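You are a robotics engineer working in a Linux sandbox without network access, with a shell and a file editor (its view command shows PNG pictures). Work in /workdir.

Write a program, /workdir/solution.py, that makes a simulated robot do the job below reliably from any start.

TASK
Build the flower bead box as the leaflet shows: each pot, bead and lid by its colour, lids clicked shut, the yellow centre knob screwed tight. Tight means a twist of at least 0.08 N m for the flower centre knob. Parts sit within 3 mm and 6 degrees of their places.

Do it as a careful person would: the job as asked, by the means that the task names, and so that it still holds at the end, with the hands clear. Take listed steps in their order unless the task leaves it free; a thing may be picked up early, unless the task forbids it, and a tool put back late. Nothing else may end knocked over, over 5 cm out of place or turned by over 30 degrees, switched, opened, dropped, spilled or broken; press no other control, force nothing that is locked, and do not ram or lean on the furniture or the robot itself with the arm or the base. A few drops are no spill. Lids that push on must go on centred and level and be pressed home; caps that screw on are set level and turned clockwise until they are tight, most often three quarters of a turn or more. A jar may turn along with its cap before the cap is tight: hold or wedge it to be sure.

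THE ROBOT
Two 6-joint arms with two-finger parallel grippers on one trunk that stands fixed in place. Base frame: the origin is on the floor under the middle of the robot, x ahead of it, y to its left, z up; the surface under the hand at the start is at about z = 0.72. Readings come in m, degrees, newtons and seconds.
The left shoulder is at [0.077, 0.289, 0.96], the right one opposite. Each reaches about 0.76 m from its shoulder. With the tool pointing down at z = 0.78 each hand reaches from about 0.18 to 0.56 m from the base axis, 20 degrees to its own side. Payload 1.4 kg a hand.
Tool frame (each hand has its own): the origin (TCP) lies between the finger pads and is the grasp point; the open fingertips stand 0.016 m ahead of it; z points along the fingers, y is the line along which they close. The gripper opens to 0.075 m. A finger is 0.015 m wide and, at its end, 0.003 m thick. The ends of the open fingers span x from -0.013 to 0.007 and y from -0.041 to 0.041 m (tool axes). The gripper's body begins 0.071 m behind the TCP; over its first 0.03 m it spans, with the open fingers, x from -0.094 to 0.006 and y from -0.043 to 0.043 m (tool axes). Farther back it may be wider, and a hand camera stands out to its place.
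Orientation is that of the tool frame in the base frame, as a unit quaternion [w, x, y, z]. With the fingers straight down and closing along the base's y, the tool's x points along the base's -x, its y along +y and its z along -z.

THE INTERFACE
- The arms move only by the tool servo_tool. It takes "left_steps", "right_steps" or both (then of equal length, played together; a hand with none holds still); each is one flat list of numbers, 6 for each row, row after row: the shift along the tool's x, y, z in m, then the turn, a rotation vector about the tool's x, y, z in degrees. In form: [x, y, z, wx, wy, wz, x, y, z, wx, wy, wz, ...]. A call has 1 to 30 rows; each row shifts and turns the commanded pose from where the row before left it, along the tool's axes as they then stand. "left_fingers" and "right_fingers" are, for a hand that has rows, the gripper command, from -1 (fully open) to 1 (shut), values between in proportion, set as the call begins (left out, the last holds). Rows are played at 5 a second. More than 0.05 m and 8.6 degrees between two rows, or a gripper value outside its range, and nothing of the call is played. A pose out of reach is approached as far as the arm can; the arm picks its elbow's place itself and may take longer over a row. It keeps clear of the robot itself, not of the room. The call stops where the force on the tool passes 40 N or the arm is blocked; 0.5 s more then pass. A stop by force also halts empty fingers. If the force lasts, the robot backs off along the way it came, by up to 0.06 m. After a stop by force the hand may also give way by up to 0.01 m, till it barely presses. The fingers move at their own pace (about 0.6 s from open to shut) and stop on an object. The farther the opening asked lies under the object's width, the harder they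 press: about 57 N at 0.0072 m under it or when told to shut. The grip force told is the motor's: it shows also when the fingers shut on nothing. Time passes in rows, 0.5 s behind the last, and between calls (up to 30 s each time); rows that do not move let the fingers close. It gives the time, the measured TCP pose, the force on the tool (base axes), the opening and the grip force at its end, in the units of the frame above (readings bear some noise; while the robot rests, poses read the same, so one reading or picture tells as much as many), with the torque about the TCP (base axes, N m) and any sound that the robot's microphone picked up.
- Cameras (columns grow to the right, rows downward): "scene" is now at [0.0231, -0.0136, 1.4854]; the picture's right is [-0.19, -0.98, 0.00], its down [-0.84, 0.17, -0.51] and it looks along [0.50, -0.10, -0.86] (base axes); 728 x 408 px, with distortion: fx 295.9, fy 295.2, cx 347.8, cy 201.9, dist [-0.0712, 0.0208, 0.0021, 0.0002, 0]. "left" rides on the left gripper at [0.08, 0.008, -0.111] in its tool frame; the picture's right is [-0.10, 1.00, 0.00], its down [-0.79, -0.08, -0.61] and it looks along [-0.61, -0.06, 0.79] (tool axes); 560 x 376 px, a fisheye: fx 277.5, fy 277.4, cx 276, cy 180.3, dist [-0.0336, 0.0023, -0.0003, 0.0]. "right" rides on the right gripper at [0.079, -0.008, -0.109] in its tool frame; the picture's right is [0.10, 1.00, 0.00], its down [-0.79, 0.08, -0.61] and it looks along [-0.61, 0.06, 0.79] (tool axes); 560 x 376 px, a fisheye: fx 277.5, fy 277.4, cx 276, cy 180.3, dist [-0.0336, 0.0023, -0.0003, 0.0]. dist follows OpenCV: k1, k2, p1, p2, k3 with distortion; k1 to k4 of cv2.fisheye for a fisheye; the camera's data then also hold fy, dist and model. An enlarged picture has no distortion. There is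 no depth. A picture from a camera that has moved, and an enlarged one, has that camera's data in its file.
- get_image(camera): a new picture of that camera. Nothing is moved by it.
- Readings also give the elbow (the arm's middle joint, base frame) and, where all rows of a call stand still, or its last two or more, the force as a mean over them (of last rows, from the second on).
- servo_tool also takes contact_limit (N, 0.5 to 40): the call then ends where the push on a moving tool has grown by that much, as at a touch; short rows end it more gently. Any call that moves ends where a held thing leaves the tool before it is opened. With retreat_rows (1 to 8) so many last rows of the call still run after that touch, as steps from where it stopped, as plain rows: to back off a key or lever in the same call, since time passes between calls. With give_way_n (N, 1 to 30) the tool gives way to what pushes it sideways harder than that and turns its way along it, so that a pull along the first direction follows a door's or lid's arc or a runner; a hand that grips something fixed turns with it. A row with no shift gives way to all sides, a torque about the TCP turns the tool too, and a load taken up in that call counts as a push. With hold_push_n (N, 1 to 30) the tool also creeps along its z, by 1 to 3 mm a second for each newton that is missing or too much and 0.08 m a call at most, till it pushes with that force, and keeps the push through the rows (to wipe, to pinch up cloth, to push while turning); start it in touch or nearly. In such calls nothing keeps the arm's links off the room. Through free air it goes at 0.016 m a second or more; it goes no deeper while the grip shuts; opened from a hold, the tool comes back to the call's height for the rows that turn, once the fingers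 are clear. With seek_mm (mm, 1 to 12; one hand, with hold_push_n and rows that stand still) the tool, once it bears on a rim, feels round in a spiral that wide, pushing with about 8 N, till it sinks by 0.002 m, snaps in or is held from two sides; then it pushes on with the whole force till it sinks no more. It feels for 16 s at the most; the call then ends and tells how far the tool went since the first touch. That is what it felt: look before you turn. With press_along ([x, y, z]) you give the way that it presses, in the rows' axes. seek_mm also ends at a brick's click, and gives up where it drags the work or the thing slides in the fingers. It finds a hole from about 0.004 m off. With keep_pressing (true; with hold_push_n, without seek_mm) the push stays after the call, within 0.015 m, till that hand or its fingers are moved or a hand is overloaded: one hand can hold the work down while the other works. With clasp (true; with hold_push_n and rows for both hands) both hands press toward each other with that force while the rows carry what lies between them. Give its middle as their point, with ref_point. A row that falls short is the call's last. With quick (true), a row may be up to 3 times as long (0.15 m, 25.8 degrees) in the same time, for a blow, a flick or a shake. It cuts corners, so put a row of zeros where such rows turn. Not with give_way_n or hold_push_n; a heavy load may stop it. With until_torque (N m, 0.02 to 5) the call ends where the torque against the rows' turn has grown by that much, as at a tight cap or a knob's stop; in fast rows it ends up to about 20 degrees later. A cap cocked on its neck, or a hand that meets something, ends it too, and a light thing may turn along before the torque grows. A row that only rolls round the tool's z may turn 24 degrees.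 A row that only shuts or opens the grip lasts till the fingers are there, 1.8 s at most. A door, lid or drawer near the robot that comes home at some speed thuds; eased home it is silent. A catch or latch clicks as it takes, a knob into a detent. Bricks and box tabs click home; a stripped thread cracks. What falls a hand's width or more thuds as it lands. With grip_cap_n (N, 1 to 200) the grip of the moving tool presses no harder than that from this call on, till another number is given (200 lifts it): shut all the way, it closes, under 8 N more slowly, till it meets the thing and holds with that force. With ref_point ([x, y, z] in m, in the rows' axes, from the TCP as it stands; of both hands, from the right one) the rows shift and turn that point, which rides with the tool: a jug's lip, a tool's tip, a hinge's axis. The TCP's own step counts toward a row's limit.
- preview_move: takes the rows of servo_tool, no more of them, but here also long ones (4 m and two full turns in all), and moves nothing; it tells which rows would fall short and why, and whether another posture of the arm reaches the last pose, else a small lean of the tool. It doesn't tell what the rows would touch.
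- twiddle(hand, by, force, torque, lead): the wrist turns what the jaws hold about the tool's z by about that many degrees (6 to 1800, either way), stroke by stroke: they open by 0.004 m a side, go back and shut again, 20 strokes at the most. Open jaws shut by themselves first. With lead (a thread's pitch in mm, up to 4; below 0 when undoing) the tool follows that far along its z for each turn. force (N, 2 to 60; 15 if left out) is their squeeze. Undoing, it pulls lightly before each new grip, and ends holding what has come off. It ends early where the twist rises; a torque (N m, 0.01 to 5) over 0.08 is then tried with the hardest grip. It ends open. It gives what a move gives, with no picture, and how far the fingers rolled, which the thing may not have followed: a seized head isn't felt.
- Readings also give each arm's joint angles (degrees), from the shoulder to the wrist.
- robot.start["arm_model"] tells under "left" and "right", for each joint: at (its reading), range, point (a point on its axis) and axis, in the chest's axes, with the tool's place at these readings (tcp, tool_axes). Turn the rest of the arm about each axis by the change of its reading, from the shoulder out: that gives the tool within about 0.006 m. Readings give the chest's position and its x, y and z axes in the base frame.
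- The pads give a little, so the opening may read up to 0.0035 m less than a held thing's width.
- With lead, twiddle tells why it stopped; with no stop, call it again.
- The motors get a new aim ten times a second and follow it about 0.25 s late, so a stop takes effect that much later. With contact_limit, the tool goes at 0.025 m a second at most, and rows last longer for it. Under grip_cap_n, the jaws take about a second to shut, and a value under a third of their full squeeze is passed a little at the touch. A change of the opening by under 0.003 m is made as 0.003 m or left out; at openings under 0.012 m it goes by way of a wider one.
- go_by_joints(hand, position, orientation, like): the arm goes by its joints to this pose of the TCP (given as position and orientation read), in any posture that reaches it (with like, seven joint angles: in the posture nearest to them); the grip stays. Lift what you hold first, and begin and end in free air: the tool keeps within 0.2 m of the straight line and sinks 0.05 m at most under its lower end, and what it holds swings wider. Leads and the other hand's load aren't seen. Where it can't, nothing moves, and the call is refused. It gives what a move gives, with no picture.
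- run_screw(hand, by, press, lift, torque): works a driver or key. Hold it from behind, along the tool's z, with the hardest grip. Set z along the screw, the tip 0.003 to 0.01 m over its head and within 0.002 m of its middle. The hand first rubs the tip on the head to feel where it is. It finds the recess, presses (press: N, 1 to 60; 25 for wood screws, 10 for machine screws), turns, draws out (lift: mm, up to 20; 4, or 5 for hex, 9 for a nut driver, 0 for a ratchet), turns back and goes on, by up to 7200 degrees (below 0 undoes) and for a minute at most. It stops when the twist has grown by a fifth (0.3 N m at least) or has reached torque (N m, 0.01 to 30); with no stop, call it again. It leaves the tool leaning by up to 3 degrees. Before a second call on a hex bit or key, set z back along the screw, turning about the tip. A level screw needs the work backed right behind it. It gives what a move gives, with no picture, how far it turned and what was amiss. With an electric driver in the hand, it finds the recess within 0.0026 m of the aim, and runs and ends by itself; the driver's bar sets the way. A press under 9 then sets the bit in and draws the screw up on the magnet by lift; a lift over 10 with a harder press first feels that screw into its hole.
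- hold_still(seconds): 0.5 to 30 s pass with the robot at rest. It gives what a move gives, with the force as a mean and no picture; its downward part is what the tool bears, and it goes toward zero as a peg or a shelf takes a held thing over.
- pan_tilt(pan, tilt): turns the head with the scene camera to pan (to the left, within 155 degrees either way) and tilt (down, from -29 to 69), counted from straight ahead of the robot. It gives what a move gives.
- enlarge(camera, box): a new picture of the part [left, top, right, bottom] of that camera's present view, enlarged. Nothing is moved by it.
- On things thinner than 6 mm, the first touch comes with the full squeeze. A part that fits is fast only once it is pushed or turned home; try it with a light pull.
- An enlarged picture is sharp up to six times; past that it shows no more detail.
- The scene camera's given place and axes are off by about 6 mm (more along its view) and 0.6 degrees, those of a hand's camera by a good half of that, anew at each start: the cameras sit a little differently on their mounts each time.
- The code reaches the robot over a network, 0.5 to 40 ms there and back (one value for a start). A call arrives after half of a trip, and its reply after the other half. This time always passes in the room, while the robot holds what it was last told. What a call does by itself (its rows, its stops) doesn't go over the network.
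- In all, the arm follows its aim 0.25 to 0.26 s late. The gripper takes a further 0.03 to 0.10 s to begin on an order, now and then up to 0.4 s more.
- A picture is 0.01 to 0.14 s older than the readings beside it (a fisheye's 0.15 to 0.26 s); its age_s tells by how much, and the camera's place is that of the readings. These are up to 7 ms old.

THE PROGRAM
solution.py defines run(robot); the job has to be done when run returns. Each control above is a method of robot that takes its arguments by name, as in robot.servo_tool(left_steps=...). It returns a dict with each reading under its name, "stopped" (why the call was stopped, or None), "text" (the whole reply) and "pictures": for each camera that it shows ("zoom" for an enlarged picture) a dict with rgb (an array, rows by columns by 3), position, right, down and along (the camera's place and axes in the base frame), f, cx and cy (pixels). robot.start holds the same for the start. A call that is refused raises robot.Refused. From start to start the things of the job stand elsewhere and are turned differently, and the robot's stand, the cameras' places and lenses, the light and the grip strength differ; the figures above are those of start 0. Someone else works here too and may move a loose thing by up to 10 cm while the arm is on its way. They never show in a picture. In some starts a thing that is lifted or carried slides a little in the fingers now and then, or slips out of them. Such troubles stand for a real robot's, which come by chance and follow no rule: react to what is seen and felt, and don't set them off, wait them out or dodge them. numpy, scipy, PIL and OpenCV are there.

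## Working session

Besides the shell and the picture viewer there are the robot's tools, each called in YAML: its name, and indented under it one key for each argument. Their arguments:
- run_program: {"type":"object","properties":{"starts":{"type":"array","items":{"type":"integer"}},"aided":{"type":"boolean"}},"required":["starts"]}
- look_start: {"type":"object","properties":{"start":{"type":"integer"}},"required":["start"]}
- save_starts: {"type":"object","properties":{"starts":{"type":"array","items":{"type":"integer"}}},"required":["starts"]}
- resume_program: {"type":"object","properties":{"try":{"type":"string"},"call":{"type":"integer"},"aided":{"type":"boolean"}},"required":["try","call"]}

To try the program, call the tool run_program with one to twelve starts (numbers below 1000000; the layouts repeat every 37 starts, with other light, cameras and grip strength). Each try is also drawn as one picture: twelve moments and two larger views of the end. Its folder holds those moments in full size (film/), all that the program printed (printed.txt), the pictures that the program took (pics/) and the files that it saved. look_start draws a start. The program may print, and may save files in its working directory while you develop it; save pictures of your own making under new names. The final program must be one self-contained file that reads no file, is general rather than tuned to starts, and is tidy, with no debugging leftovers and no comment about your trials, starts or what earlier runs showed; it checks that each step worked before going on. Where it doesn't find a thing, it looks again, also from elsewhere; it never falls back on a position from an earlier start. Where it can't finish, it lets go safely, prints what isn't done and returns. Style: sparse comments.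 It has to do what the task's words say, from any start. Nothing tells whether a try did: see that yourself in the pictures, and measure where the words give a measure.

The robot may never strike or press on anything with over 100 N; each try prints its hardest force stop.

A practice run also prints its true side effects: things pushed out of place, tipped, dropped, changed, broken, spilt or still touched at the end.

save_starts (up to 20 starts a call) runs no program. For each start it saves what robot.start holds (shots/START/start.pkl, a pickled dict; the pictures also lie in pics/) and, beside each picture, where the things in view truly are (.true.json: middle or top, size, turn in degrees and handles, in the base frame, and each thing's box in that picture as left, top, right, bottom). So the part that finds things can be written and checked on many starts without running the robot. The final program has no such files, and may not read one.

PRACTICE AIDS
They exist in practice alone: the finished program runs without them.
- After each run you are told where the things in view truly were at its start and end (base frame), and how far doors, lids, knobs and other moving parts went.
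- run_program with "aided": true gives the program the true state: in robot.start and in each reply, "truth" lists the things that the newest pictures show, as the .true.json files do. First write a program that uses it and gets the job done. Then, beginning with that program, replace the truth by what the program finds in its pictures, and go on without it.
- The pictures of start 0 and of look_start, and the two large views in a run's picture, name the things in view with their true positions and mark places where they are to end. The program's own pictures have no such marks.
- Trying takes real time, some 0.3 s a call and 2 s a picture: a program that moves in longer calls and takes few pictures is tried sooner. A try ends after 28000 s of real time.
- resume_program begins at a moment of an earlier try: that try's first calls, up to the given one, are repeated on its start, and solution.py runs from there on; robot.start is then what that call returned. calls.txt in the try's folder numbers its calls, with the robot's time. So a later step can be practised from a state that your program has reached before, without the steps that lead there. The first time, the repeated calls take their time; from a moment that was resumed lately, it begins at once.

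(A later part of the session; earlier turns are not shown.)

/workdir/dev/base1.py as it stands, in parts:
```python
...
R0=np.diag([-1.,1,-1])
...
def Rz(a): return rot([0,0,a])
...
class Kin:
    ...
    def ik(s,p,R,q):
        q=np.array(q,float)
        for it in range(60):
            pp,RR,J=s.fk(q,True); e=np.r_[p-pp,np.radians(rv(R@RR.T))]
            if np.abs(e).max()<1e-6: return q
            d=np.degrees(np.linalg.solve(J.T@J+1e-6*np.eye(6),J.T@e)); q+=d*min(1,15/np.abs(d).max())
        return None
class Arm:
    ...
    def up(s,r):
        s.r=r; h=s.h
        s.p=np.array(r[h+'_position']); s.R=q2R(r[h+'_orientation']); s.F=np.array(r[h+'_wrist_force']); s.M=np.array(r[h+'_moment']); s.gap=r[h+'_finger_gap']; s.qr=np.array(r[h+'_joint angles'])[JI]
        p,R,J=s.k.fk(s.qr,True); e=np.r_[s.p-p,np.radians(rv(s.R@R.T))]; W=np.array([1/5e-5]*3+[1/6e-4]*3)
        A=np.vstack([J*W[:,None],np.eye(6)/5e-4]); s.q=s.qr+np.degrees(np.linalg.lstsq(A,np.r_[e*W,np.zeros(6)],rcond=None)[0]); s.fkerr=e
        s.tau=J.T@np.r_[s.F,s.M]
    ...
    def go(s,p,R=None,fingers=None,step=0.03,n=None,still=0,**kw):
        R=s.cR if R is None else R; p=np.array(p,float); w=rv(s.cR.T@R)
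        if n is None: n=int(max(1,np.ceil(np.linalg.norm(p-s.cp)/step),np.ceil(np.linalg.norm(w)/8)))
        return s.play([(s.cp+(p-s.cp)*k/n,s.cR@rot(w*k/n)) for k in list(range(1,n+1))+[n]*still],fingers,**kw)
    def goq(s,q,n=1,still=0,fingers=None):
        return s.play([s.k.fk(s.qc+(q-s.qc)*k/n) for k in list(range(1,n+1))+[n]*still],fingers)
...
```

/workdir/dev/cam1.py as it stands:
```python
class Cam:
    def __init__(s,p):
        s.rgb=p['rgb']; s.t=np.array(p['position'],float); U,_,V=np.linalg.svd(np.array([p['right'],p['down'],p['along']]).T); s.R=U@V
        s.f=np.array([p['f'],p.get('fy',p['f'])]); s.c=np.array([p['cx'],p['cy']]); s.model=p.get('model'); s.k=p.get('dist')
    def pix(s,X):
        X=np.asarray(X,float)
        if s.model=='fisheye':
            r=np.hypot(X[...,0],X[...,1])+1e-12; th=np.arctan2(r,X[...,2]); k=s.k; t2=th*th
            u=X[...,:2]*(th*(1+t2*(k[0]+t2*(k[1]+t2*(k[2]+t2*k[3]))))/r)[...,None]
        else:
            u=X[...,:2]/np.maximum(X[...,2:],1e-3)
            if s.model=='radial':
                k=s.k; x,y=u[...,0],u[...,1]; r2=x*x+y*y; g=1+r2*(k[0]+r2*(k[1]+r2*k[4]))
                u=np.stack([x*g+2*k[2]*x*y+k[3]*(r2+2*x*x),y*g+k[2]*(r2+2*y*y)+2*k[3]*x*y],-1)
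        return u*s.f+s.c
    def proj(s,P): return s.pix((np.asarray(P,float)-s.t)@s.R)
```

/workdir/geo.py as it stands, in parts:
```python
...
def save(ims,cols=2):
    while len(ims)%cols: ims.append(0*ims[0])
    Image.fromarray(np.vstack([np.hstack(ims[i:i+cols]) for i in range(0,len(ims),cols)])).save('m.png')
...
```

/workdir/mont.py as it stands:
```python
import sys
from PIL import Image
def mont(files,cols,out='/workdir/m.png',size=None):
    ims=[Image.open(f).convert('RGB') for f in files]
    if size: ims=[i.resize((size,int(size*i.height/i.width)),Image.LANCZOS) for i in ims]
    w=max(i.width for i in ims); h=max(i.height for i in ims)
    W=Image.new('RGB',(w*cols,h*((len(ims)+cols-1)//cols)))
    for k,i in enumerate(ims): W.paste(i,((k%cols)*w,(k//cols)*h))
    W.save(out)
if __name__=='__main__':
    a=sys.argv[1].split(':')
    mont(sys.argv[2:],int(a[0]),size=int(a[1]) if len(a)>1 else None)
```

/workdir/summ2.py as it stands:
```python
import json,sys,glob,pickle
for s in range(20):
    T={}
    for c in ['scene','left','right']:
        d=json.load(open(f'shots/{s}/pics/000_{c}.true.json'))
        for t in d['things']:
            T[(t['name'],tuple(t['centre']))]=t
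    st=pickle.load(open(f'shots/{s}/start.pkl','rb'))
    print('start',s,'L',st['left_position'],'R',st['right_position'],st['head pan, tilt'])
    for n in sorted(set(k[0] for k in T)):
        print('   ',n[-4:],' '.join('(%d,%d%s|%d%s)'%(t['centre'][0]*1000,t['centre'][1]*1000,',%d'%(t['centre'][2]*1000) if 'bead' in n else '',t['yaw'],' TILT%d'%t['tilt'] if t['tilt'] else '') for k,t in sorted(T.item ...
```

```bash
cd /workdir; python3 - <<'E'
import pickle,json,glob
s=pickle.load(open('shots/0/start.pkl','rb'))
print(s.keys()); print(s['text'][:1500] if 'text' in s else '')
print(json.dumps(s['arm_model']['left'])[:1500])
print(glob.glob('shots/0/pics/*'))
print(open(glob.glob('shots/0/pics/*scene.true.json')[0]).read()[:1500])
E
cat runs/007_start3/calls.txt | head -20; ls runs/007_start3 runs/007_start3/pics | head -30
```

```text
dict_keys(['stopped', 'text', 'time_s', 'left_position', 'left_orientation', 'left_wrist_force', 'left_moment', 'left_finger_gap', 'left_grip_force', 'left_joint angles', 'left_elbow', 'right_position', 'right_orientation', 'right_wrist_force', 'right_moment', 'right_finger_gap', 'right_grip_force', 'right_joint angles', 'right_elbow', 'chest position', 'chest axes', 'head pan, tilt', 'pictures', 'arm_model'])
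time_s: 0.0
left_position: [0.3162, 0.1001, 0.9621]
left_orientation: [-0.003, 0.009, 1.0, -0.006]
left_wrist_force: [-0.5, 0.1, 0.4]
left_moment: [-0.03, -0.03, 0.0]
left_finger_gap: 0.075
left_grip_force: 0.1
left_joint angles: [33.4, 19.6, 0.0, 85.6, 74.7, 89.2, 32.4]
left_elbow: [0.1511, 0.2398, 1.209]
right_position: [0.3534, -0.1734, 0.9418]
right_orientation: [0.0, -0.005, 1.0, 0.005]
right_wrist_force: [-1.0, -0.2, -0.3]
right_moment: [0.0, -0.02, 0.0]
right_finger_gap: 0.075
right_grip_force: 0.0
right_joint angles: [20.3, 19.7, 0.0, 90.1, 70.1, 89.4, 19.8]
right_elbow: [0.1619, -0.262, 1.2091]
chest position: [0.0001, 0.0001, 0.9599]
chest axes: [[1.0, 0.0, 0.0], [0.0, 1.0, 0.0], [0.0, 0.0, 1.0]]
head pan, tilt: [-11.1, 59.3]
{"at": [33.41, 19.59, 0.0, 85.63, 74.66, 89.22, 32.44], "range": [[-148.0, 173.0], [-88.0, 118.0], [0.0, 0.0], [2.0, 175.0], [-88.0, 88.0], [2.0, 178.0], [-118.0, 118.0]], "point": [[0.06, 0.3, -0.0409], [0.0767, 0.289, 0.0], [0.0767, 0.289, 0.0], [0.1506, 0.2402, 0.2487], [0.3611, 0.1014, 0.2423], [0.3942, 0.0796, 0.1684], [0.361, 0.1009, 0.133]], "axis": [[0.0, 0.0, -1.0], [0.5506, 0.8348, 0.0], [0.0, 0.0, 0.0], [0.5506, 0.8348, 0.0], [0.5506, 0.8348, 0.0], [0.8348, -0.5506, 0.0021], [0.0058, 0.0126, 0.9999]], "slides": [false, false, false, false, false, false, false], "tcp": [0.3163, 0.1, 0.0022], "tool_axes": [[-0.9998, 0.0169, 0.0056], [0.0169, 0.9998, -0.0127], [-0.0058, -0.0126, -0.9999]]}
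['shots/0/pics/000_scene.png', 'shots/0/pics/000_left.json', 'shots/0/pics/000_left.png', 'shots/0/pics/000_scene.json', 'shots/0/pics/000_scene.true.json', 'shots/0/pics/000_right.true.json', 'shots/0/pics/000_right.png', 'shots/0/pics/000_left.true.json', 'shots/0/pics/000_right.json']
{"time_s": 0.0, "things": [{"name": "flower box foot", "centre": [0.526, -0.08, 0.751], "size": [0.178, 0.173, 0.05], "yaw": -90.0, "tilt": 0, "foot_top_z": [0.726, 0.776], "box": [309, 163, 367, 213]}, {"name": "round bead", "centre": [0.475, 0.065, 0.734], "size": [0.019, 0.019, 0.016], "yaw": -155.0, "tilt": 0, "foot_top_z": [0.726, 0.742]}, {"name": "petal pot", "centre": [0.45, 0.203, 0.738], "size": [0.046, 0.058, 0.024], "yaw": -120.0, "tilt": 0, "foot_top_z": [0.726, 0.75], "box": [237, 213, 256, 233]}, {"name": "petal pot", "centre": [0.535, 0.246, 0.738], "size": [0.046, 0.058, 0.024], "yaw": -50.0, "tilt": 0, "foot_top_z": [0.726, 0.75]}, {"name": "round bead", "centre": [0.37, -0.25, 0.728], "size": [0.019, 0.019, 0.016], "yaw": 59.0, "tilt": 0, "foot_top_z": [0.72, 0.736], "box": [404, 218, 411, 225]}, {"name": "round bead", "centre": [0.353, -0.205, 0.728], "size": [0.019, 0.019, 0.016], "yaw": -62.0, "tilt": 0, "foot_top_z": [0.72, 0.736], "box": [391, 226, 398, 233]}, {"name": "petal pot", "centre": [0.539, 0.162, 0.738], "size": [0.046, 0.058, 0.024], "yaw": -105.0, "tilt": 0, "foot_top_z": [0.726, 0.75]}, {"name": "petal pot", "centre": [0.539, 0.073, 0.738], "size": [0.046, 0.058, 0.024], "yaw": -70.0, "tilt": 0, "foot_top_z": [0.726, 0.75], "box": [279, 181, 295, 196]}, {"name": "round bead", "centre": [0.377, 0.061, 0.728], "size": [0.019, 0.019, 0.016], "yaw": 74.0, "tilt": 0, "foot_top_z": [0.72, 0.736], "box": [294, 235, 302, 242]}, {"name": "petal pot
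1 0.9 s servo_tool
2 4.7 s servo_tool
3 4.7 s get_image
4 4.7 s enlarge
5 6.8 s servo_tool
6 6.9 s get_image
7 6.9 s enlarge
8 8.0 s servo_tool
9 10.9 s servo_tool
10 10.9 s get_image
11 11.0 s enlarge
12 12.1 s servo_tool
13 16.2 s servo_tool
14 16.2 s get_image
15 16.3 s enlarge
16 18.8 s servo_tool
17 18.8 s get_image
18 18.9 s enlarge
19 20.0 s servo_tool
20 23.7 s servo_tool
runs/007_start3:
bead0.png
bead1.png
bead2.png
calls.txt
film
film.png
foot0.png
foot1.png
foot2.png
foot3.png
footc0.png
footc1.png
footd0.png
footd1.png
knob0.png
knob1.png
lid0.png
lid1.png
lid2.png
lid3.png
out.pkl
pics
pot0.png
pot1.png
pot2.png
pot3.png
pot4.png
printed.txt
solution.py
```

```bash
cd /workdir/runs/007_start3; python3 ../../mont.py 4:400 pot0.png pot1.png bead0.png bead1.png lid0.png lid1.png knob0.png knob1.png foot0.png foot1.png footc0.png footd0.png; python3 ../../summ2.py 2>/dev/null | head -5; cd /workdir; python3 summ2.py | head -60
```

```text
start 0 L [0.3162, 0.1001, 0.9621] R [0.3534, -0.1734, 0.9418] [-11.1, 59.3]
    foot (526,-80|-90)
     lid (449,-388|-110) (449,-307|-75) (535,-412|-125) (539,-234|-100) (540,-323|-65)
     pot (430,290|36) (450,203|-120) (535,246|-50) (539,73|-70) (539,162|-105)
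    bead (353,-205,728|-62) (370,-250,728|59) (377,61,728|74) (394,107,729|-93 TILT90) (475,65,734|-155)
start 1 L [0.3078, 0.1235, 0.9775] R [0.3077, -0.1321, 0.9778] [4.7, 63.1]
    foot (476,-30|-90)
     lid (377,-358|-91) (399,-257|-75) (475,-349|104) (489,-184|-100) (490,-273|-65)
     pot (400,253|-120) (411,386|-122) (485,296|-50) (489,123|-70) (489,212|-105)
    bead (233,157,728|60) (296,132,728|-16) (299,-174,728|2) (395,-195,734|-90) (411,165,734|-31)
start 2 L [0.3006, 0.2557, 0.9608] R [0.2897, -0.4142, 0.9929] [6.5, 58.8]
    foot (526,70|-90)
     lid (435,-122|-68) (449,-238|-110) (523,-81|-58) (535,-262|-125) (540,-173|-65)
     pot (440,448|11) (450,353|-120) (535,396|-50) (539,223|-70) (539,312|-105)
    bead (358,-111,728|-20) (424,218,734|5) (435,-45,734|-90) (435,185,734|-90) (478,269,734|99)
start 3 L [0.2727, 0.4453, 0.9853] R [0.3923, -0.2569, 0.942] [-2.1, 60.8]
    foot (526,-80|-90)
     lid (449,-388|-110) (449,-307|-75) (535,-412|-125) (539,-234|-100) (540,-323|-65)
     pot (430,308|166) (450,203|-120) (533,233|77) (539,73|-70) (539,162|-105)
    bead (286,45,728|-175) (371,-310,728|-26) (374,189,728|-75) (435,-195,734|-90) (453,37,734|39)
start 4 L [0.3368, 0.5068, 0.9434] R [0.2864, -0.1705, 0.9853] [1.2, 55.2]
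    foot (526,-80|-90)
     lid (449,-388|-110) (449,-307|-75) (535,-412|-125) (539,-234|-100) (541,-309|-17)
     pot (450,203|-120) (500,342|54) (534,253|-7) (539,73|-70) (539,162|-105)
    bead (390,131,728|-159) (409,-167,734|93) (411,-10,734|-160) (445,135,734|-90) (475,-218,734|-97)
start 5 L [0.3476, 0.2429, 0.9961] R [0.3228, -0.0735, 0.9424] [10.3, 68.8]
    foot (476,20|-90)
     lid (399,-207|-75) (402,-296|-179) (485,-312|-125) (489,-134|-100) (490,-223|-65)
     pot (383,297|-37) (395,441|-122) (485,346|-50) (489,173|-70) (489,262|-105)
    bead (274,189,728|96) (308,-122,728|-86) (341,228,728|-11) (360,130,734|-9) (368,-135,734|-2)
start 6 L [0.3374, 0.5105, 0.9433] R [0.2561, -0.4723, 0.9752] [-1.6, 56.9]
    foot (576,-80|-90)
     lid (499,-388|-110) (499,-307|-75) (588,-215|-11) (589,-403|83) (590,-323|-65)
     pot (500,203|-120) (566,342|36) (585,246|-50) (589,73|-70) (589,162|-105)
    bead (442,-186,729|95 TILT90) (464,134,734|15) (469,90,734|-173) (485,35,734|-90) (535,-252,734|-7)
start 7 L [0.3111, 0.1157, 0.975] R [0.2559, -0.47, 1.0089] [-8.4, 60.8]
    foot (526,-80|-90)
     lid (449,-388|-110) (449,-307|-75) (535,-412|-125) (539,-234|-100) (540,-323|-65)
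     pot (441,338|119) (450,203|-120) (504,83|-157) (539,162|-105) (549,314|117)
    bead (300,56,728|28) (333,148,728|41) (389,-175,729|-89 TILT90) (393,-225,728|91) (435,35,734|-90)
start 8 L [0.3096, 0.1182, 0.9426] R [0.3061, -0.1303, 0.9834] [-7.3, 60.4]
    foot (526,-80|-90)
     lid (449,-388|-110) (449,-307|-75) (535,-412|-125) (539,-234|-100) (540,-323|-65)
     pot (445,203|-7) (492,333|3) (510,69|-95) (535,246|-50) (539,162|-105)
    bead (300,113,728|143) (393,192,728|-81) (416,-23,734|-91) (423,-239,734|132) (435,-195,734|-90)
start 9 L [0.2625, 0.0647, 0.9703] R [0.2841, -0.1793, 1.0166] [-22.3, 63.7]
    foot (476,-130|-90)
     lid (399,-438|-110) (399,-357|-75) (489,-284|-100) (490,-373|-65) (494,-477|-73)
     pot (400,153|-120) (408,273|11) (457,15|46) (485,196|-50) (489,112|-105)
    bead (181,-22,728|90) (321,44,728|120 TILT180) (333,-286,728|-79) (360,-220,734|-132) (385,-15,734|-90)
start 10 L [0.286, 0.4284, 0.9976] R [0.3884, -0.2862, 0.9417] [-23.6, 65.8]
    foot (526,-130|-90)
     lid (449,-438|-110) (453,-310|-11) (535,-462|-125) (539,-284|-100) (540,-373|-65)
     pot (450,153|-120) (471,288|111) (532,187|90) (539,23|-70) (539,112|-105)
    bead (349,51,728|37) (352,-253,728|-69) (407,-79,734|161) (430,42,734|164) (435,-245,734|-90)
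start 11 L [0.3616, 0.4668, 0.9439] R [0.2923, -0.1648, 1.0109] [-15.7, 62.2]
    foot (476,-130|-90)
     lid (399,-438|-110) (399,-357|-75) (485,-462|-125) (489,-284|-100) (490,-373|-65)
     pot (391,157|153) (399,239|-80) (482,105|162) (483,7|-111) (485,196|-50)
    bead (320,-319,728|-175) (359,43,734|-103) (385,-245,734|-90) (385,-15,734|-90) (422,76,734|-162)
```

View /workdir/m.png

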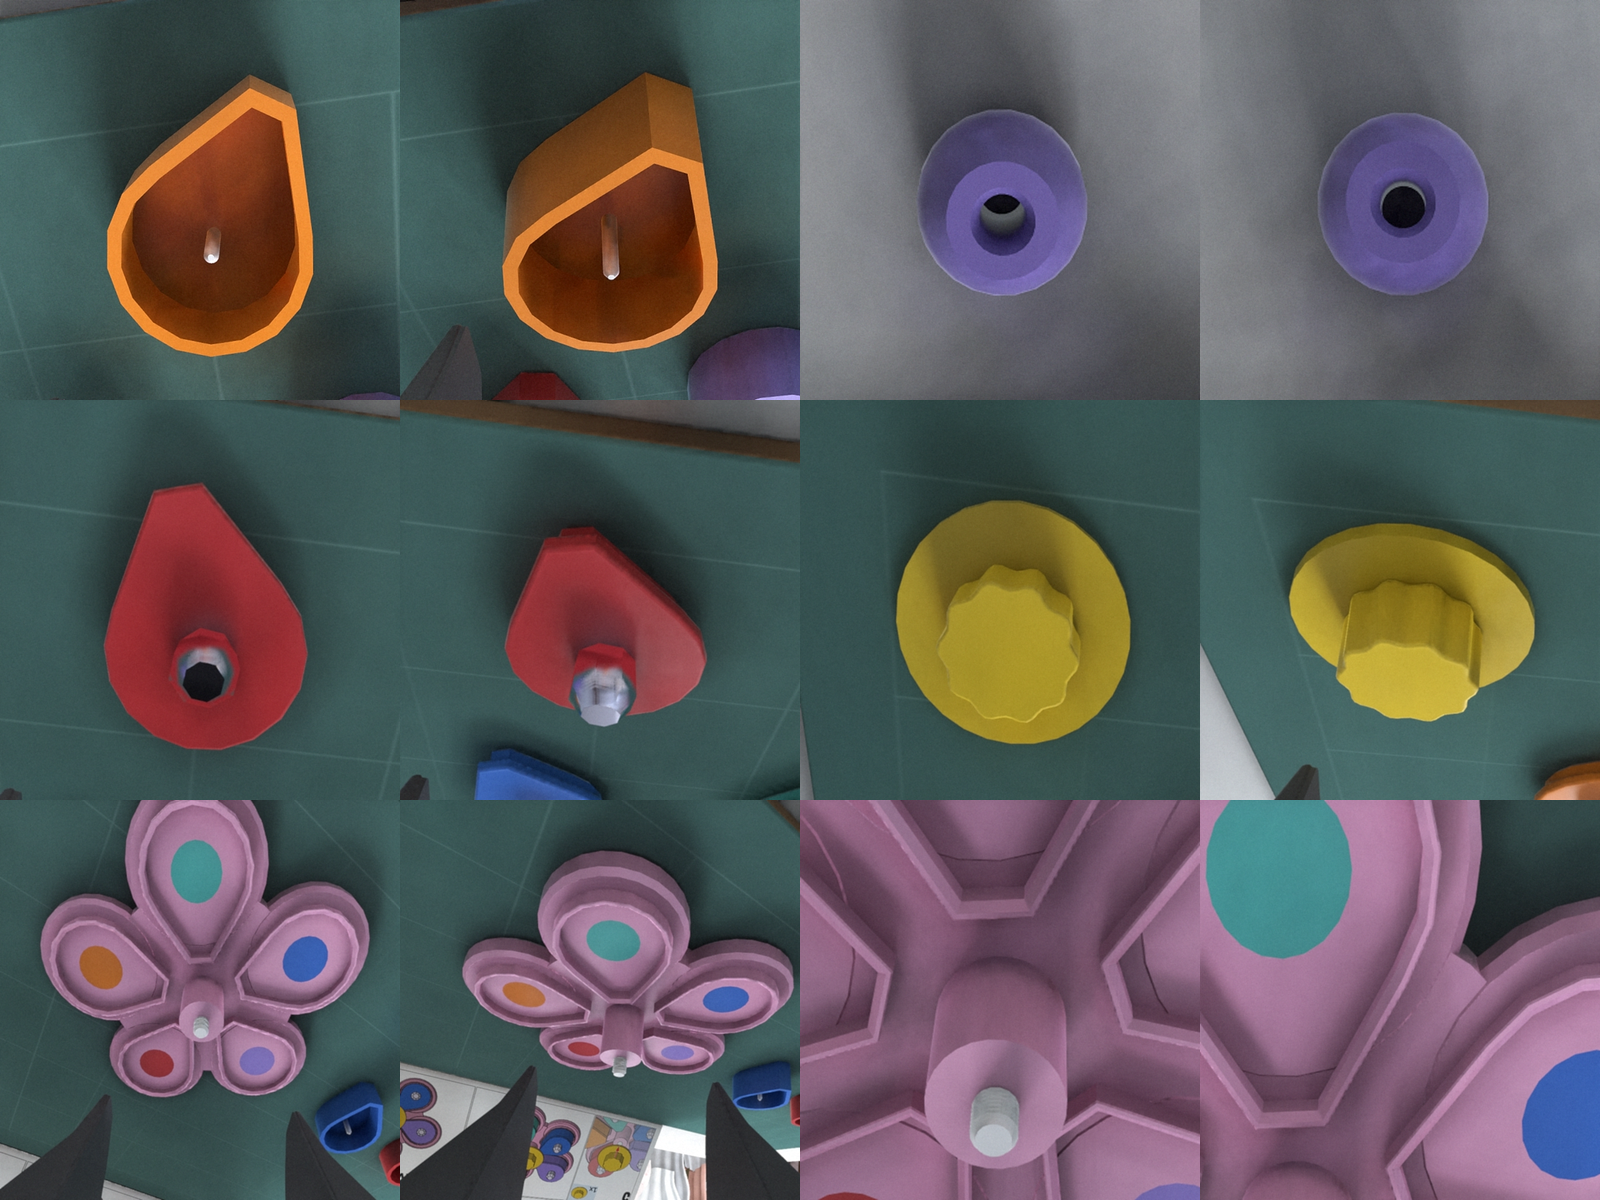

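```bash
cd /workdir; cat plot.py | head -30; python3 - <<'E'
import pickle,numpy as np
from PIL import Image, ImageDraw
W=Image.new('RGB',(6*260,4*220),'white'); d=ImageDraw.Draw(W)
for r,run in enumerate(['010_start1','010_start18']):
    log=pickle.load(open(f'runs/{run}/out.pkl','rb'))
    for m in (1,2):
        A=np.array([l[1] for l in log if l[0]==m]); D=np.array([l[2] for l in log if l[0]==m])
        for j in range(6):
            ox,oy=j*260+130,(r*2+m-1)*220+110
            sx=120/[1.2,3.8,3.5,2.6,2.2,2.2][j]; sy=sx
            d.line([ox-125,oy,ox+125,oy],fill='gray'); d.line([ox,oy-105,ox,oy+105],fill='gray')
            for k in range(-3,4): d.line([ox+k*sx,oy-3,ox+k*sx,oy+3],fill='black') if abs(k*sx)<125 else 0
            d.text((ox-125,oy-105),f'{run} m{m} J{j+1}',fill='black')
            for a,b in zip(A[:,j],D[:,j]): d.ellipse([ox+a*sx-2,oy-b*sy-2,ox+a*sx+2,oy-b*sy+2],fill='red')
W.save('m.png')
E
python3 - <<'E'
import sys; sys.path.insert(0,'/workdir')
from mont import mont
mont([f'/workdir/shots/{s}/pics/000_scene.png' for s in (1,9,16,6)],2,out='/workdir/m1.png')
E
```

```text
import numpy as np, cv2
def panel(series,xl,yl,w=330,h=300,title=''):
    im=np.full((h,w,3),255,np.uint8); f=lambda x,y:(int((x-xl[0])/(xl[1]-xl[0])*w),int(h-(y-yl[0])/(yl[1]-yl[0])*h))
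    for x in np.arange(np.ceil(xl[0]),xl[1]): cv2.line(im,f(x,yl[0]),f(x,yl[1]),(200,200,200) if x else (0,0,0))
    for y in np.arange(np.ceil(yl[0]*2)/2,yl[1],0.5): cv2.line(im,f(xl[0],y),f(xl[1],y),(200,200,200) if y else (0,0,0))
    for (X,Y),c in zip(series,[(0,0,255),(0,160,0),(255,0,0),(0,0,0)]):
        for x,y in zip(X,Y): cv2.circle(im,f(x,y),2,c,-1)
    cv2.putText(im,title,(5,15),0,0.5,(0,0,0)); cv2.rectangle(im,(0,0),(w-1,h-1),(0,0,0)); return im
```

View /workdir/m.png

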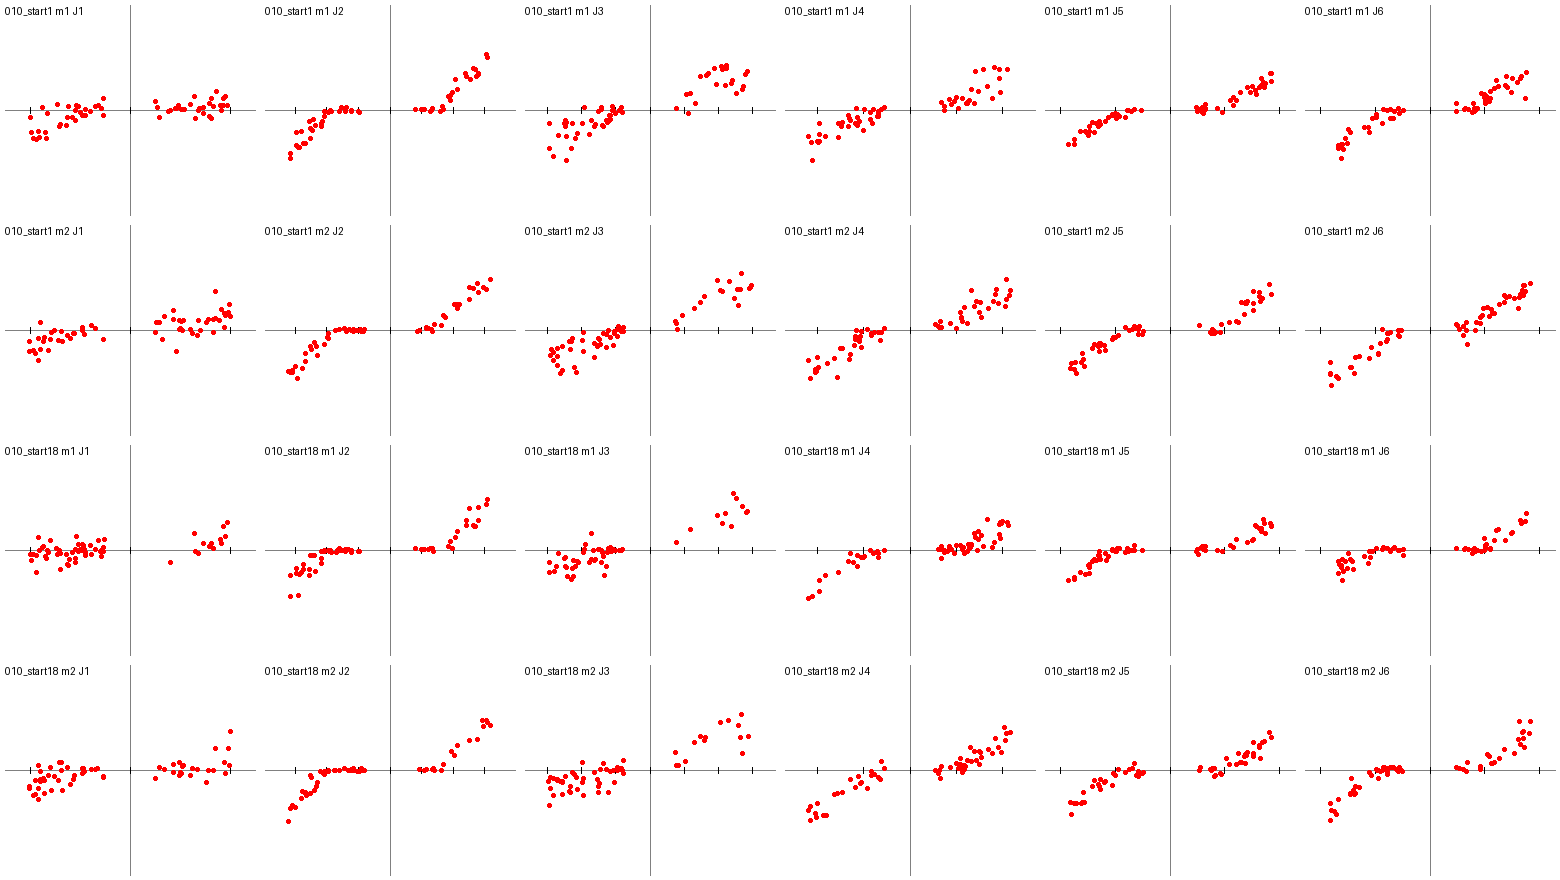

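View /workdir/m1.png

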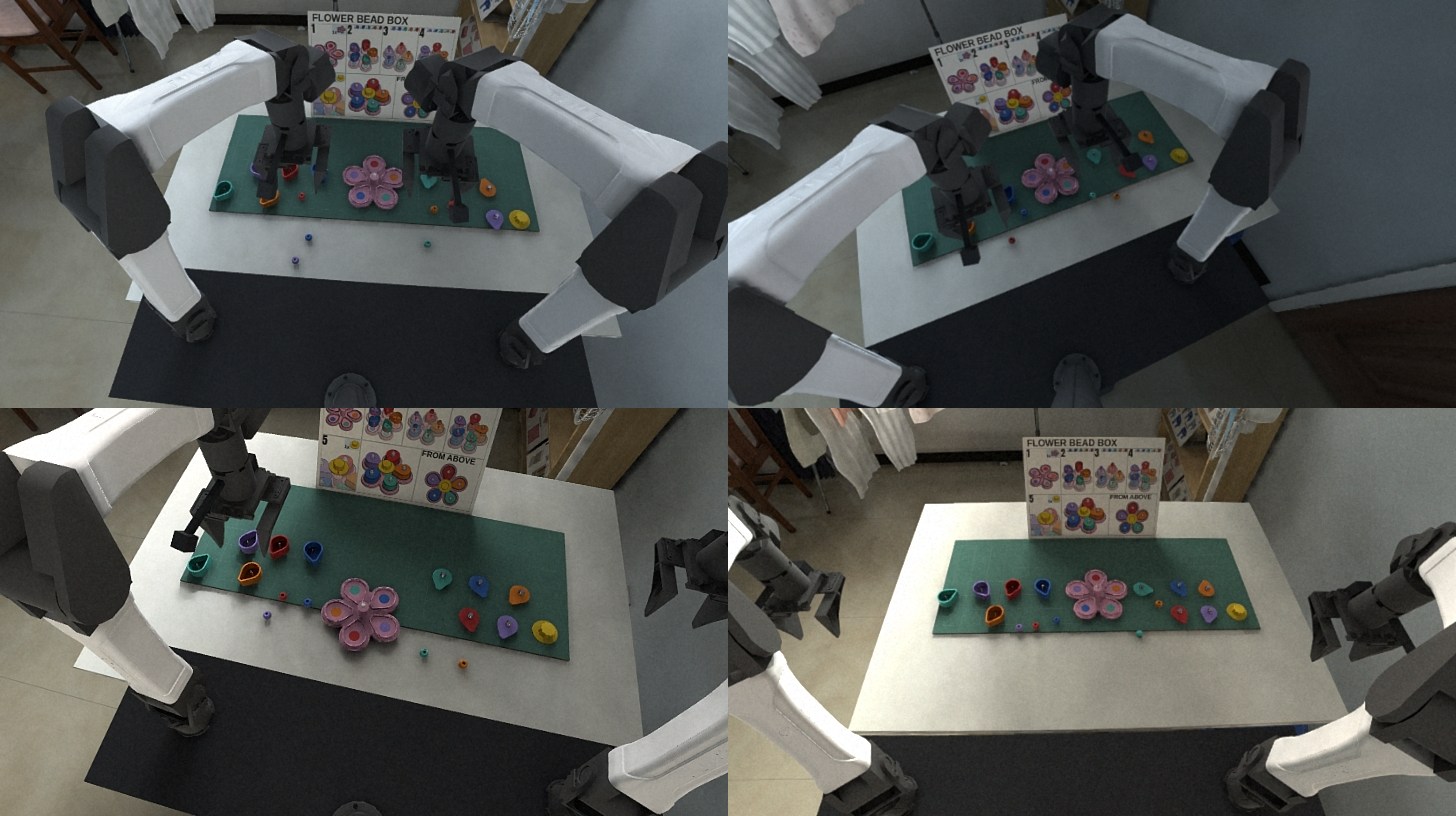

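```bash
cd /workdir; cat > t1.py <<'E'
for f in ['base1','cam1','fit1']: exec(open(f'dev/{f}.py').read())
def ray(C,uv):
    u=(np.array(uv,float)-C.c)/C.f; X=np.r_[u,1.]
    for i in range(30): X[:2]+=(np.array(uv)-C.pix(X))/C.f
    return C.R@X
def at(C,uv,z): d=ray(C,uv); return C.t+d*(z-C.t[2])/d[2]
s=pickle.load(open('shots/1/start.pkl','rb')); C=Cam(s['pictures']['scene'])
for z in (0.72,0.76,0.8,0.85,0.88):
    print(z,'base L',at(C,(193,322),z),'base R',at(C,(521,350),z),'mast',at(C,(348,395),z),'edge',at(C,(250,275),z),at(C,(450,288),z),'corner',at(C,(108,396),z))
print('table corner',at(C,(125,299),0.72),at(C,(622,337),0.72))
s=pickle.load(open('shots/6/start.pkl','rb')); C=Cam(s['pictures']['scene'])
print('table corner 6',at(C,(122,322),0.72),at(C,(620,313),0.72),at(C,(197,96),0.72),at(C,(522,95),0.72))
for z in (0.72,0.76,0.8,0.85,0.88): print(z,at(C,(370,324),z))
import json
for n in (9,16):
  for c in ('scene','left','right'):
    for t in json.load(open(f'shots/{n}/pics/000_{c}.true.json'))['things']:
        if 'foot' in t['name'] or t['centre'][0]<0.2: print(n,c,t)
E
python3 t1.py; python3 mont.py 2 shots/9/pics/000_left.png shots/9/pics/000_right.png shots/16/pics/000_left.png shots/16/pics/000_right.png
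```

```text
0.72 base L [0.0571 0.3763 0.72  ] base R [ 0.0577 -0.3896  0.72  ] mast [-0.0583 -0.0013  0.72  ] edge [0.1804 0.264  0.72  ] [ 0.1885 -0.2328  0.72  ] corner [-0.1122  0.5215  0.72  ]
0.76 base L [0.0551 0.3568 0.76  ] base R [ 0.0557 -0.3689  0.76  ] mast [-0.0542 -0.001   0.76  ] edge [0.172  0.2504 0.76  ] [ 0.1796 -0.2203  0.76  ] corner [-0.1053  0.4944  0.76  ]
0.8 base L [0.0531 0.3373 0.8   ] base R [ 0.0537 -0.3481  0.8   ] mast [-0.0501 -0.0006  0.8   ] edge [0.1635 0.2368 0.8   ] [ 0.1708 -0.2077  0.8   ] corner [-0.0983  0.4672  0.8   ]
0.85 base L [0.0507 0.313  0.85  ] base R [ 0.0512 -0.3222  0.85  ] mast [-0.045  -0.0002  0.85  ] edge [0.1529 0.2198 0.85  ] [ 0.1596 -0.1921  0.85  ] corner [-0.0897  0.4333  0.85  ]
0.88 base L [0.0492 0.2983 0.88  ] base R [ 0.0497 -0.3066  0.88  ] mast [-0.042   0.0001  0.88  ] edge [0.1466 0.2096 0.88  ] [ 0.153  -0.1827  0.88  ] corner [-0.0845  0.413   0.88  ]
table corner [0.092  0.5647 0.72  ] [ 0.1006 -0.6401  0.72  ]
table corner 6 [0.209 0.519 0.72 ] [ 0.1958 -0.6547  0.72  ] [1.0071 0.5231 0.72  ] [ 0.9832 -0.6702  0.72  ]
0.72 [ 0.1959 -0.0569  0.72  ]
0.76 [ 0.1871 -0.054   0.76  ]
0.8 [ 0.1783 -0.0512  0.8   ]
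0.85 [ 0.1674 -0.0476  0.85  ]
0.88 [ 0.1608 -0.0455  0.88  ]
9 scene {'name': 'flower box foot', 'centre': [0.476, -0.13, 0.751], 'size': [0.178, 0.173, 0.05], 'yaw': -90.0, 'tilt': 0, 'foot_top_z': [0.726, 0.776], 'box': [294, 153, 350, 204]}
9 scene {'name': 'round bead', 'centre': [0.181, -0.022, 0.728], 'size': [0.019, 0.019, 0.016], 'yaw': 90.0, 'tilt': 0, 'foot_top_z': [0.72, 0.736]}
9 left {'name': 'flower box foot', 'centre': [0.476, -0.13, 0.751], 'size': [0.178, 0.173, 0.05], 'yaw': -90.0, 'tilt': 0, 'foot_top_z': [0.726, 0.776], 'box': [136, 149, 230, 213]}
9 left {'name': 'round bead', 'centre': [0.181, -0.022, 0.728], 'size': [0.019, 0.019, 0.016], 'yaw': 90.0, 'tilt': 0, 'foot_top_z': [0.72, 0.736], 'box': [197, -1, 215, 15]}
9 right {'name': 'flower box foot', 'centre': [0.476, -0.13, 0.751], 'size': [0.178, 0.173, 0.05], 'yaw': -90.0, 'tilt': 0, 'foot_top_z': [0.726, 0.776], 'box': [245, 123, 341, 207]}
9 right {'name': 'round bead', 'centre': [0.181, -0.022, 0.728], 'size': [0.019, 0.019, 0.016], 'yaw': 90.0, 'tilt': 0, 'foot_top_z': [0.72, 0.736], 'box': [386, 3, 403, 19]}
16 scene {'name': 'flower box foot', 'centre': [0.357, 0.077, 0.751], 'size': [0.178, 0.173, 0.05], 'yaw': 84.0, 'tilt': 0, 'foot_top_z': [0.726, 0.776], 'box': [321, 170, 400, 244]}
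16 left {'name': 'flower box foot', 'centre': [0.357, 0.077, 0.751], 'size': [0.178, 0.173, 0.05], 'yaw': 84.0, 'tilt': 0, 'foot_top_z': [0.726, 0.776], 'box': [89, 38, 204, 157]}
16 right {'name': 'flower box foot', 'centre': [0.357, 0.077, 0.751], 'size': [0.178, 0.173, 0.05], 'yaw': 84.0, 'tilt': 0, 'foot_top_z': [0.726, 0.776], 'box': [505, 47, 578, 161]}
```

View /workdir/m.png

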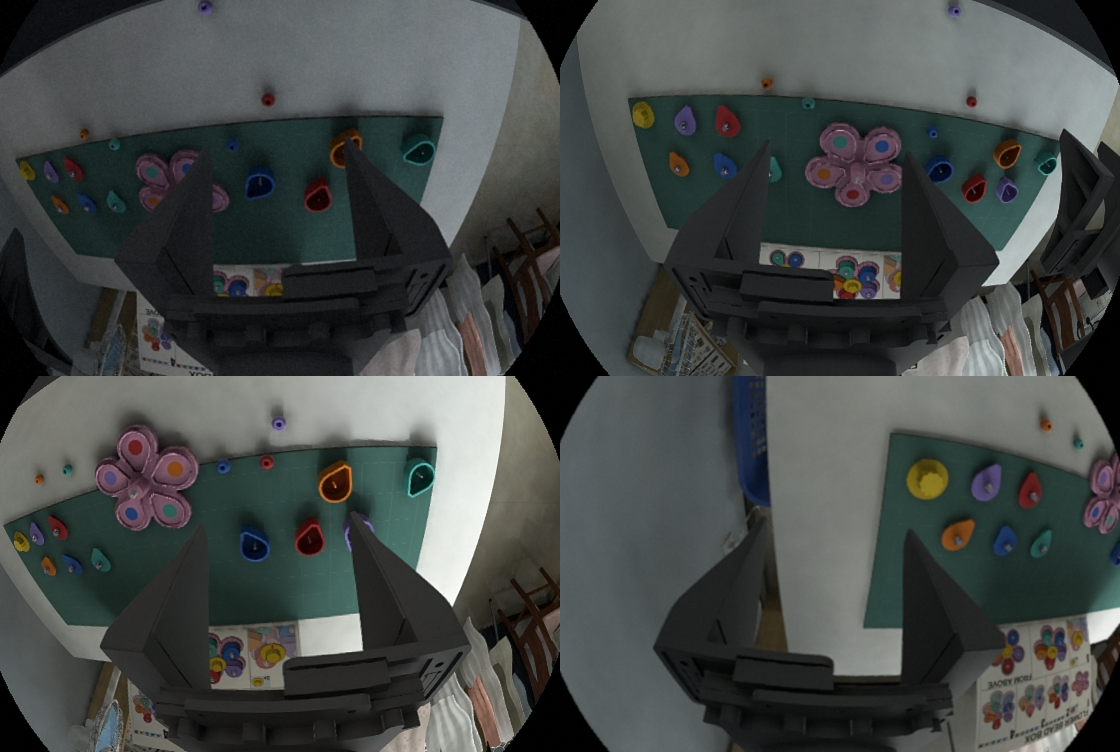

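```bash
cd /workdir; ls runs/008_start1/*.png | xargs -n1 basename | tr '\n' ' '; python3 - <<'E'
import pickle
from PIL import Image
d=pickle.load(open('runs/008_start1/out.pkl','rb'))
print(list(d.keys()))
for k in d:
    if k.startswith('f') or '_f' in k: print(k,type(d[k]),[type(x) for x in d[k]] if isinstance(d[k],(list,tuple)) else list(d[k].keys()))
E
sed -n '/^def run/,$p' runs/008_start1/solution.py
```

```text
fa.png fac.png fb.png fbc.png film.png ['start', 'right_v0', 'right_v1', 'right_v2', 'right_v3', 'right_v4', 'right_v7', 'right_v10', 'right_v11', 'right_v12', 'right_j0_0', 'right_j0_1', 'right_j0_2', 'right_j0_3', 'right_j1_0', 'right_j1_1', 'right_j2_0', 'right_j2_1', 'right_j2_2', 'right_j2_3', 'right_j3_0', 'right_j3_1', 'right_j3_2', 'right_j3_3', 'right_j4_0', 'right_j4_1', 'right_j4_2', 'right_j4_3', 'right_j5_0', 'right_j5_1', 'right_j5_2', 'right_j5_3', 'left_v1', 'left_v2', 'left_v3', 'left_v10', 'left_v11', 'left_v12', 'left_j0_0', 'left_j0_1', 'left_j0_2', 'left_j0_3', 'left_j1_0', 'left_j1_1', 'left_j2_0', 'left_j2_1', 'left_j2_2', 'left_j2_3', 'left_j3_0', 'left_j3_1', 'left_j3_2', 'left_j3_3', 'left_j4_0', 'left_j4_1', 'left_j4_2', 'left_j4_3', 'left_j5_0', 'left_j5_1', 'left_j5_2', 'left_j5_3', 'fa', 'fac', 'fb', 'fbc']
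fa <class 'dict'> ['position', 'right', 'down', 'along', 'f', 'cx', 'cy', 'age_s', 'rgb', 'tcp']
fac <class 'dict'> ['position', 'right', 'down', 'along', 'f', 'cx', 'cy', 'age_s', 'rgb', 'tcp']
fb <class 'dict'> ['position', 'right', 'down', 'along', 'f', 'cx', 'cy', 'age_s', 'rgb', 'tcp']
fbc <class 'dict'> ['position', 'right', 'down', 'along', 'f', 'cx', 'cy', 'age_s', 'rgb', 'tcp']
def run(robot):
    L=Arm(robot,'left'); R=Arm(robot,'right')
    out['start']={k:v for k,v in robot.start.items() if k!='pictures'}
    foot=np.array([0.47,-0.03,0.74])
    def shoot(a,n):
        cam=np.array([0.08,0.008 if a.h=='left' else -0.008,-0.111])
        p0=robot.start['pictures'][a.h]; C=Cam(p0); S=Arm(robot,a.h)
        C.R=a.R@S.R.T@C.R; C.t=a.p+a.R@S.R.T@(C.t-S.p)
        c=C.proj(foot); h=0.10/np.linalg.norm(foot-C.t)*277
        box=[int(max(0,c[0]-h)),int(max(0,c[1]-h)),int(min(559,c[0]+h)),int(min(375,c[1]+h))]
        r=robot.enlarge(camera=a.h,box=box); p=r['pictures']['zoom']; p['tcp']=(a.p,a.R,a.q,a.qc); out[n]=p
    def view(a,P,yaw,tilt,dist,roll=0,dx=-0.45):
        Rm=Rz(yaw)@Ry(-tilt)@Rx(roll)@R0
        cam=np.array([0.08,0,-0.111]); d=np.array([dx,0,np.sqrt(1-dx*dx)])
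        p=np.array(P)-Rm@(cam+d*dist)
        q=a.k.ik(p,Rm,a.q)
        if q is None or (q<a.k.rng[:,0]+3).any() or (q>a.k.rng[:,1]-3).any() or q[2]<25 or p[2]<0.82: print('skip',yaw,tilt,dist,roll,p); return False
        a.go(p,Rm,still=4); a.log('view'); return True
    L.go([0.3,0.4,0.95],R0)
    for a,b in((R,33),(L,-38)):
        i=0
        for yaw,tilt,dist,roll in [(0,0,.24,0),(0,15,.26,0),(0,30,.28,0),(0,10,.34,0),(40,10,.26,10),(80,0,.26,10),(80,10,.3,25),(-40,10,.26,-10),(-80,0,.26,-10),(-80,10,.3,-25),(0,10,.26,20),(0,10,.26,-20),(0,5,.24,0)]:
            if view(a,foot,b+yaw,tilt,dist,roll): shoot(a,f'{a.h}_v{i}')
            i+=1
        q0=a.qc.copy()
        for j in range(6):
            for k,d in enumerate([2.5,0,-2.5,0] if j!=1 else [-4,0]):
                q=q0.copy(); q[j]+=d; a.goq(q,2,3); shoot(a,f'{a.h}_j{j}_{k}')
        a.go(a.cp+[0,0,0.06]); a.go([0.3,0.4*(1 if a is L else -1),0.95],R0)
    robot.pan_tilt(pan=0,tilt=45)
    def sc(n,P,w):
        p=robot.get_image(camera='scene')['pictures']['scene']; c=Cam(p).proj(P)
        r=robot.enlarge(camera='scene',box=[int(c[0]-w),int(c[1]-w*.56),int(c[0]+w),int(c[1]+w*.56)]); p=r['pictures']['zoom']; p['tcp']=(R.p,R.R,R.q,R.qc); out[n]=p; Image.fromarray(p['rgb']).save(n+'.png')
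    P=np.array([0.40,-0.02,1.14])
    R.go([0.4,-0.2,1.1],Rz(45)@Ry(-45)@R0)
    for n,rl in (('fa',-45),('fb',45)):
        R.go(P,Rz(75)@Ry(-90)@R0@Rz(rl),still=3); R.log(n); sc(n,R.p-R.R[:,2]*0.02,62)
        R.go(P,fingers=1,n=5); sc(n+'c',R.p-R.R[:,2]*0.02,62); R.go(P,fingers=-1,n=5)
    pickle.dump(out,open('out.pkl','wb'))
```

```bash
cd /workdir/runs/008_start1; python3 ../../mont.py 2 fa.png fac.png fb.png fbc.png
```

```text
(no output)
```

View /workdir/m.png

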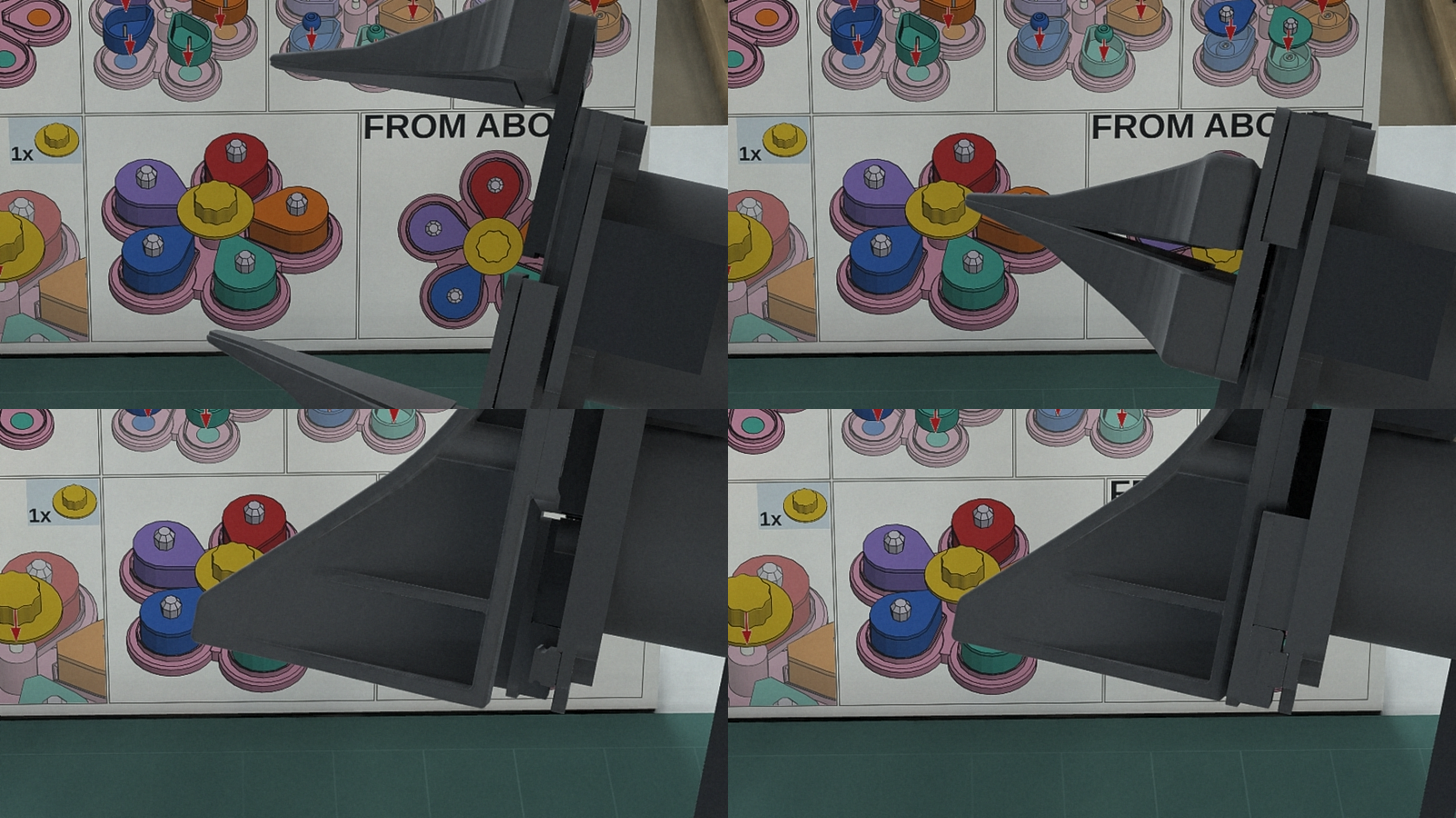

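```bash
cd /workdir; cat dev/base1.py dev/cam1.py > solution.py; cat >> solution.py <<'E'
def short(r): return '\n'.join(l for l in r['text'].split('\n') if not l.startswith(('left_','chest','head','right_elbow','right_moment')))
def run(robot):
    R=Arm(robot,'right'); L=Arm(robot,'left')
    R.go([0.28,-0.25,0.86],Rz(10)@R0,still=3); R.log('a')
    r=robot.preview_move(right_steps=[0,0,0.01,0,0,0]); print({k:v for k,v in r.items() if k!='pictures'}); print('cp',R.cp)
    r=robot.preview_move(right_steps=[-0.6,0,0,0,0,0]); print(r['text'])
    def probe(t):
        # centre of the dead band around the assumed command
        q0=R.k.ik(R.cp,R.cR,R.q); res=[]
        for s in (1,-1):
            R.goq(q0+s*np.array([3,-4,4,3,3,3]),3); R.goq(q0,8,3); res.append(R.qc-R.q)
        print(t,'mid',np.round(np.mean(res,0),2),'half',np.round((res[1]-res[0])/2,2))
    probe('base')
    R.go([0.28,-0.25,0.78],fingers=1,still=2); R.log('b')
    r=R.go([0.28,-0.25,0.68],contact_limit=5); print(short(r)); R.log('contact')
    R.cp,R.cR=R.p.copy(),R.R.copy(); R.go(R.cp+[0,0,0.1]); probe('after contact, assumed measured')
    P=np.array([0.28,-0.25,0.86]); M=Rz(10)@R0; x=Rot.from_matrix(M).as_quat()
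    r=robot.go_by_joints(hand='right',position=list(P),orientation=[x[3],*x[:3]]); print(short(r)); R.up(r); R.cp,R.cR=P,M; R.qc=R.k.ik(P,M,R.q); R.log('gbj'); probe('after gbj')
    R.go([0.28,-0.25,0.745],still=2); R.log('c')
    r=R.go(R.cp,n=15,hold_push_n=15); print(short(r)); R.log('push')
    r=robot.hold_still(seconds=1); R.up(r); R.log('still'); print(short(r))
    R.cp,R.cR=R.p.copy(),R.R.copy(); R.go(R.cp+[0,0,0.1]); probe('after push, assumed measured')
    r=robot.go_by_joints(hand='right',position=list(P),orientation=[x[3],*x[:3]]); R.up(r); R.cp,R.cR=P,M; R.qc=R.k.ik(P,M,R.q); R.log('gbj'); probe('after gbj')
    p=robot.get_image(camera='right')['pictures']['right']; print({k:v for k,v in p.items() if k!='rgb'})
E
```

```text
(no output)
```

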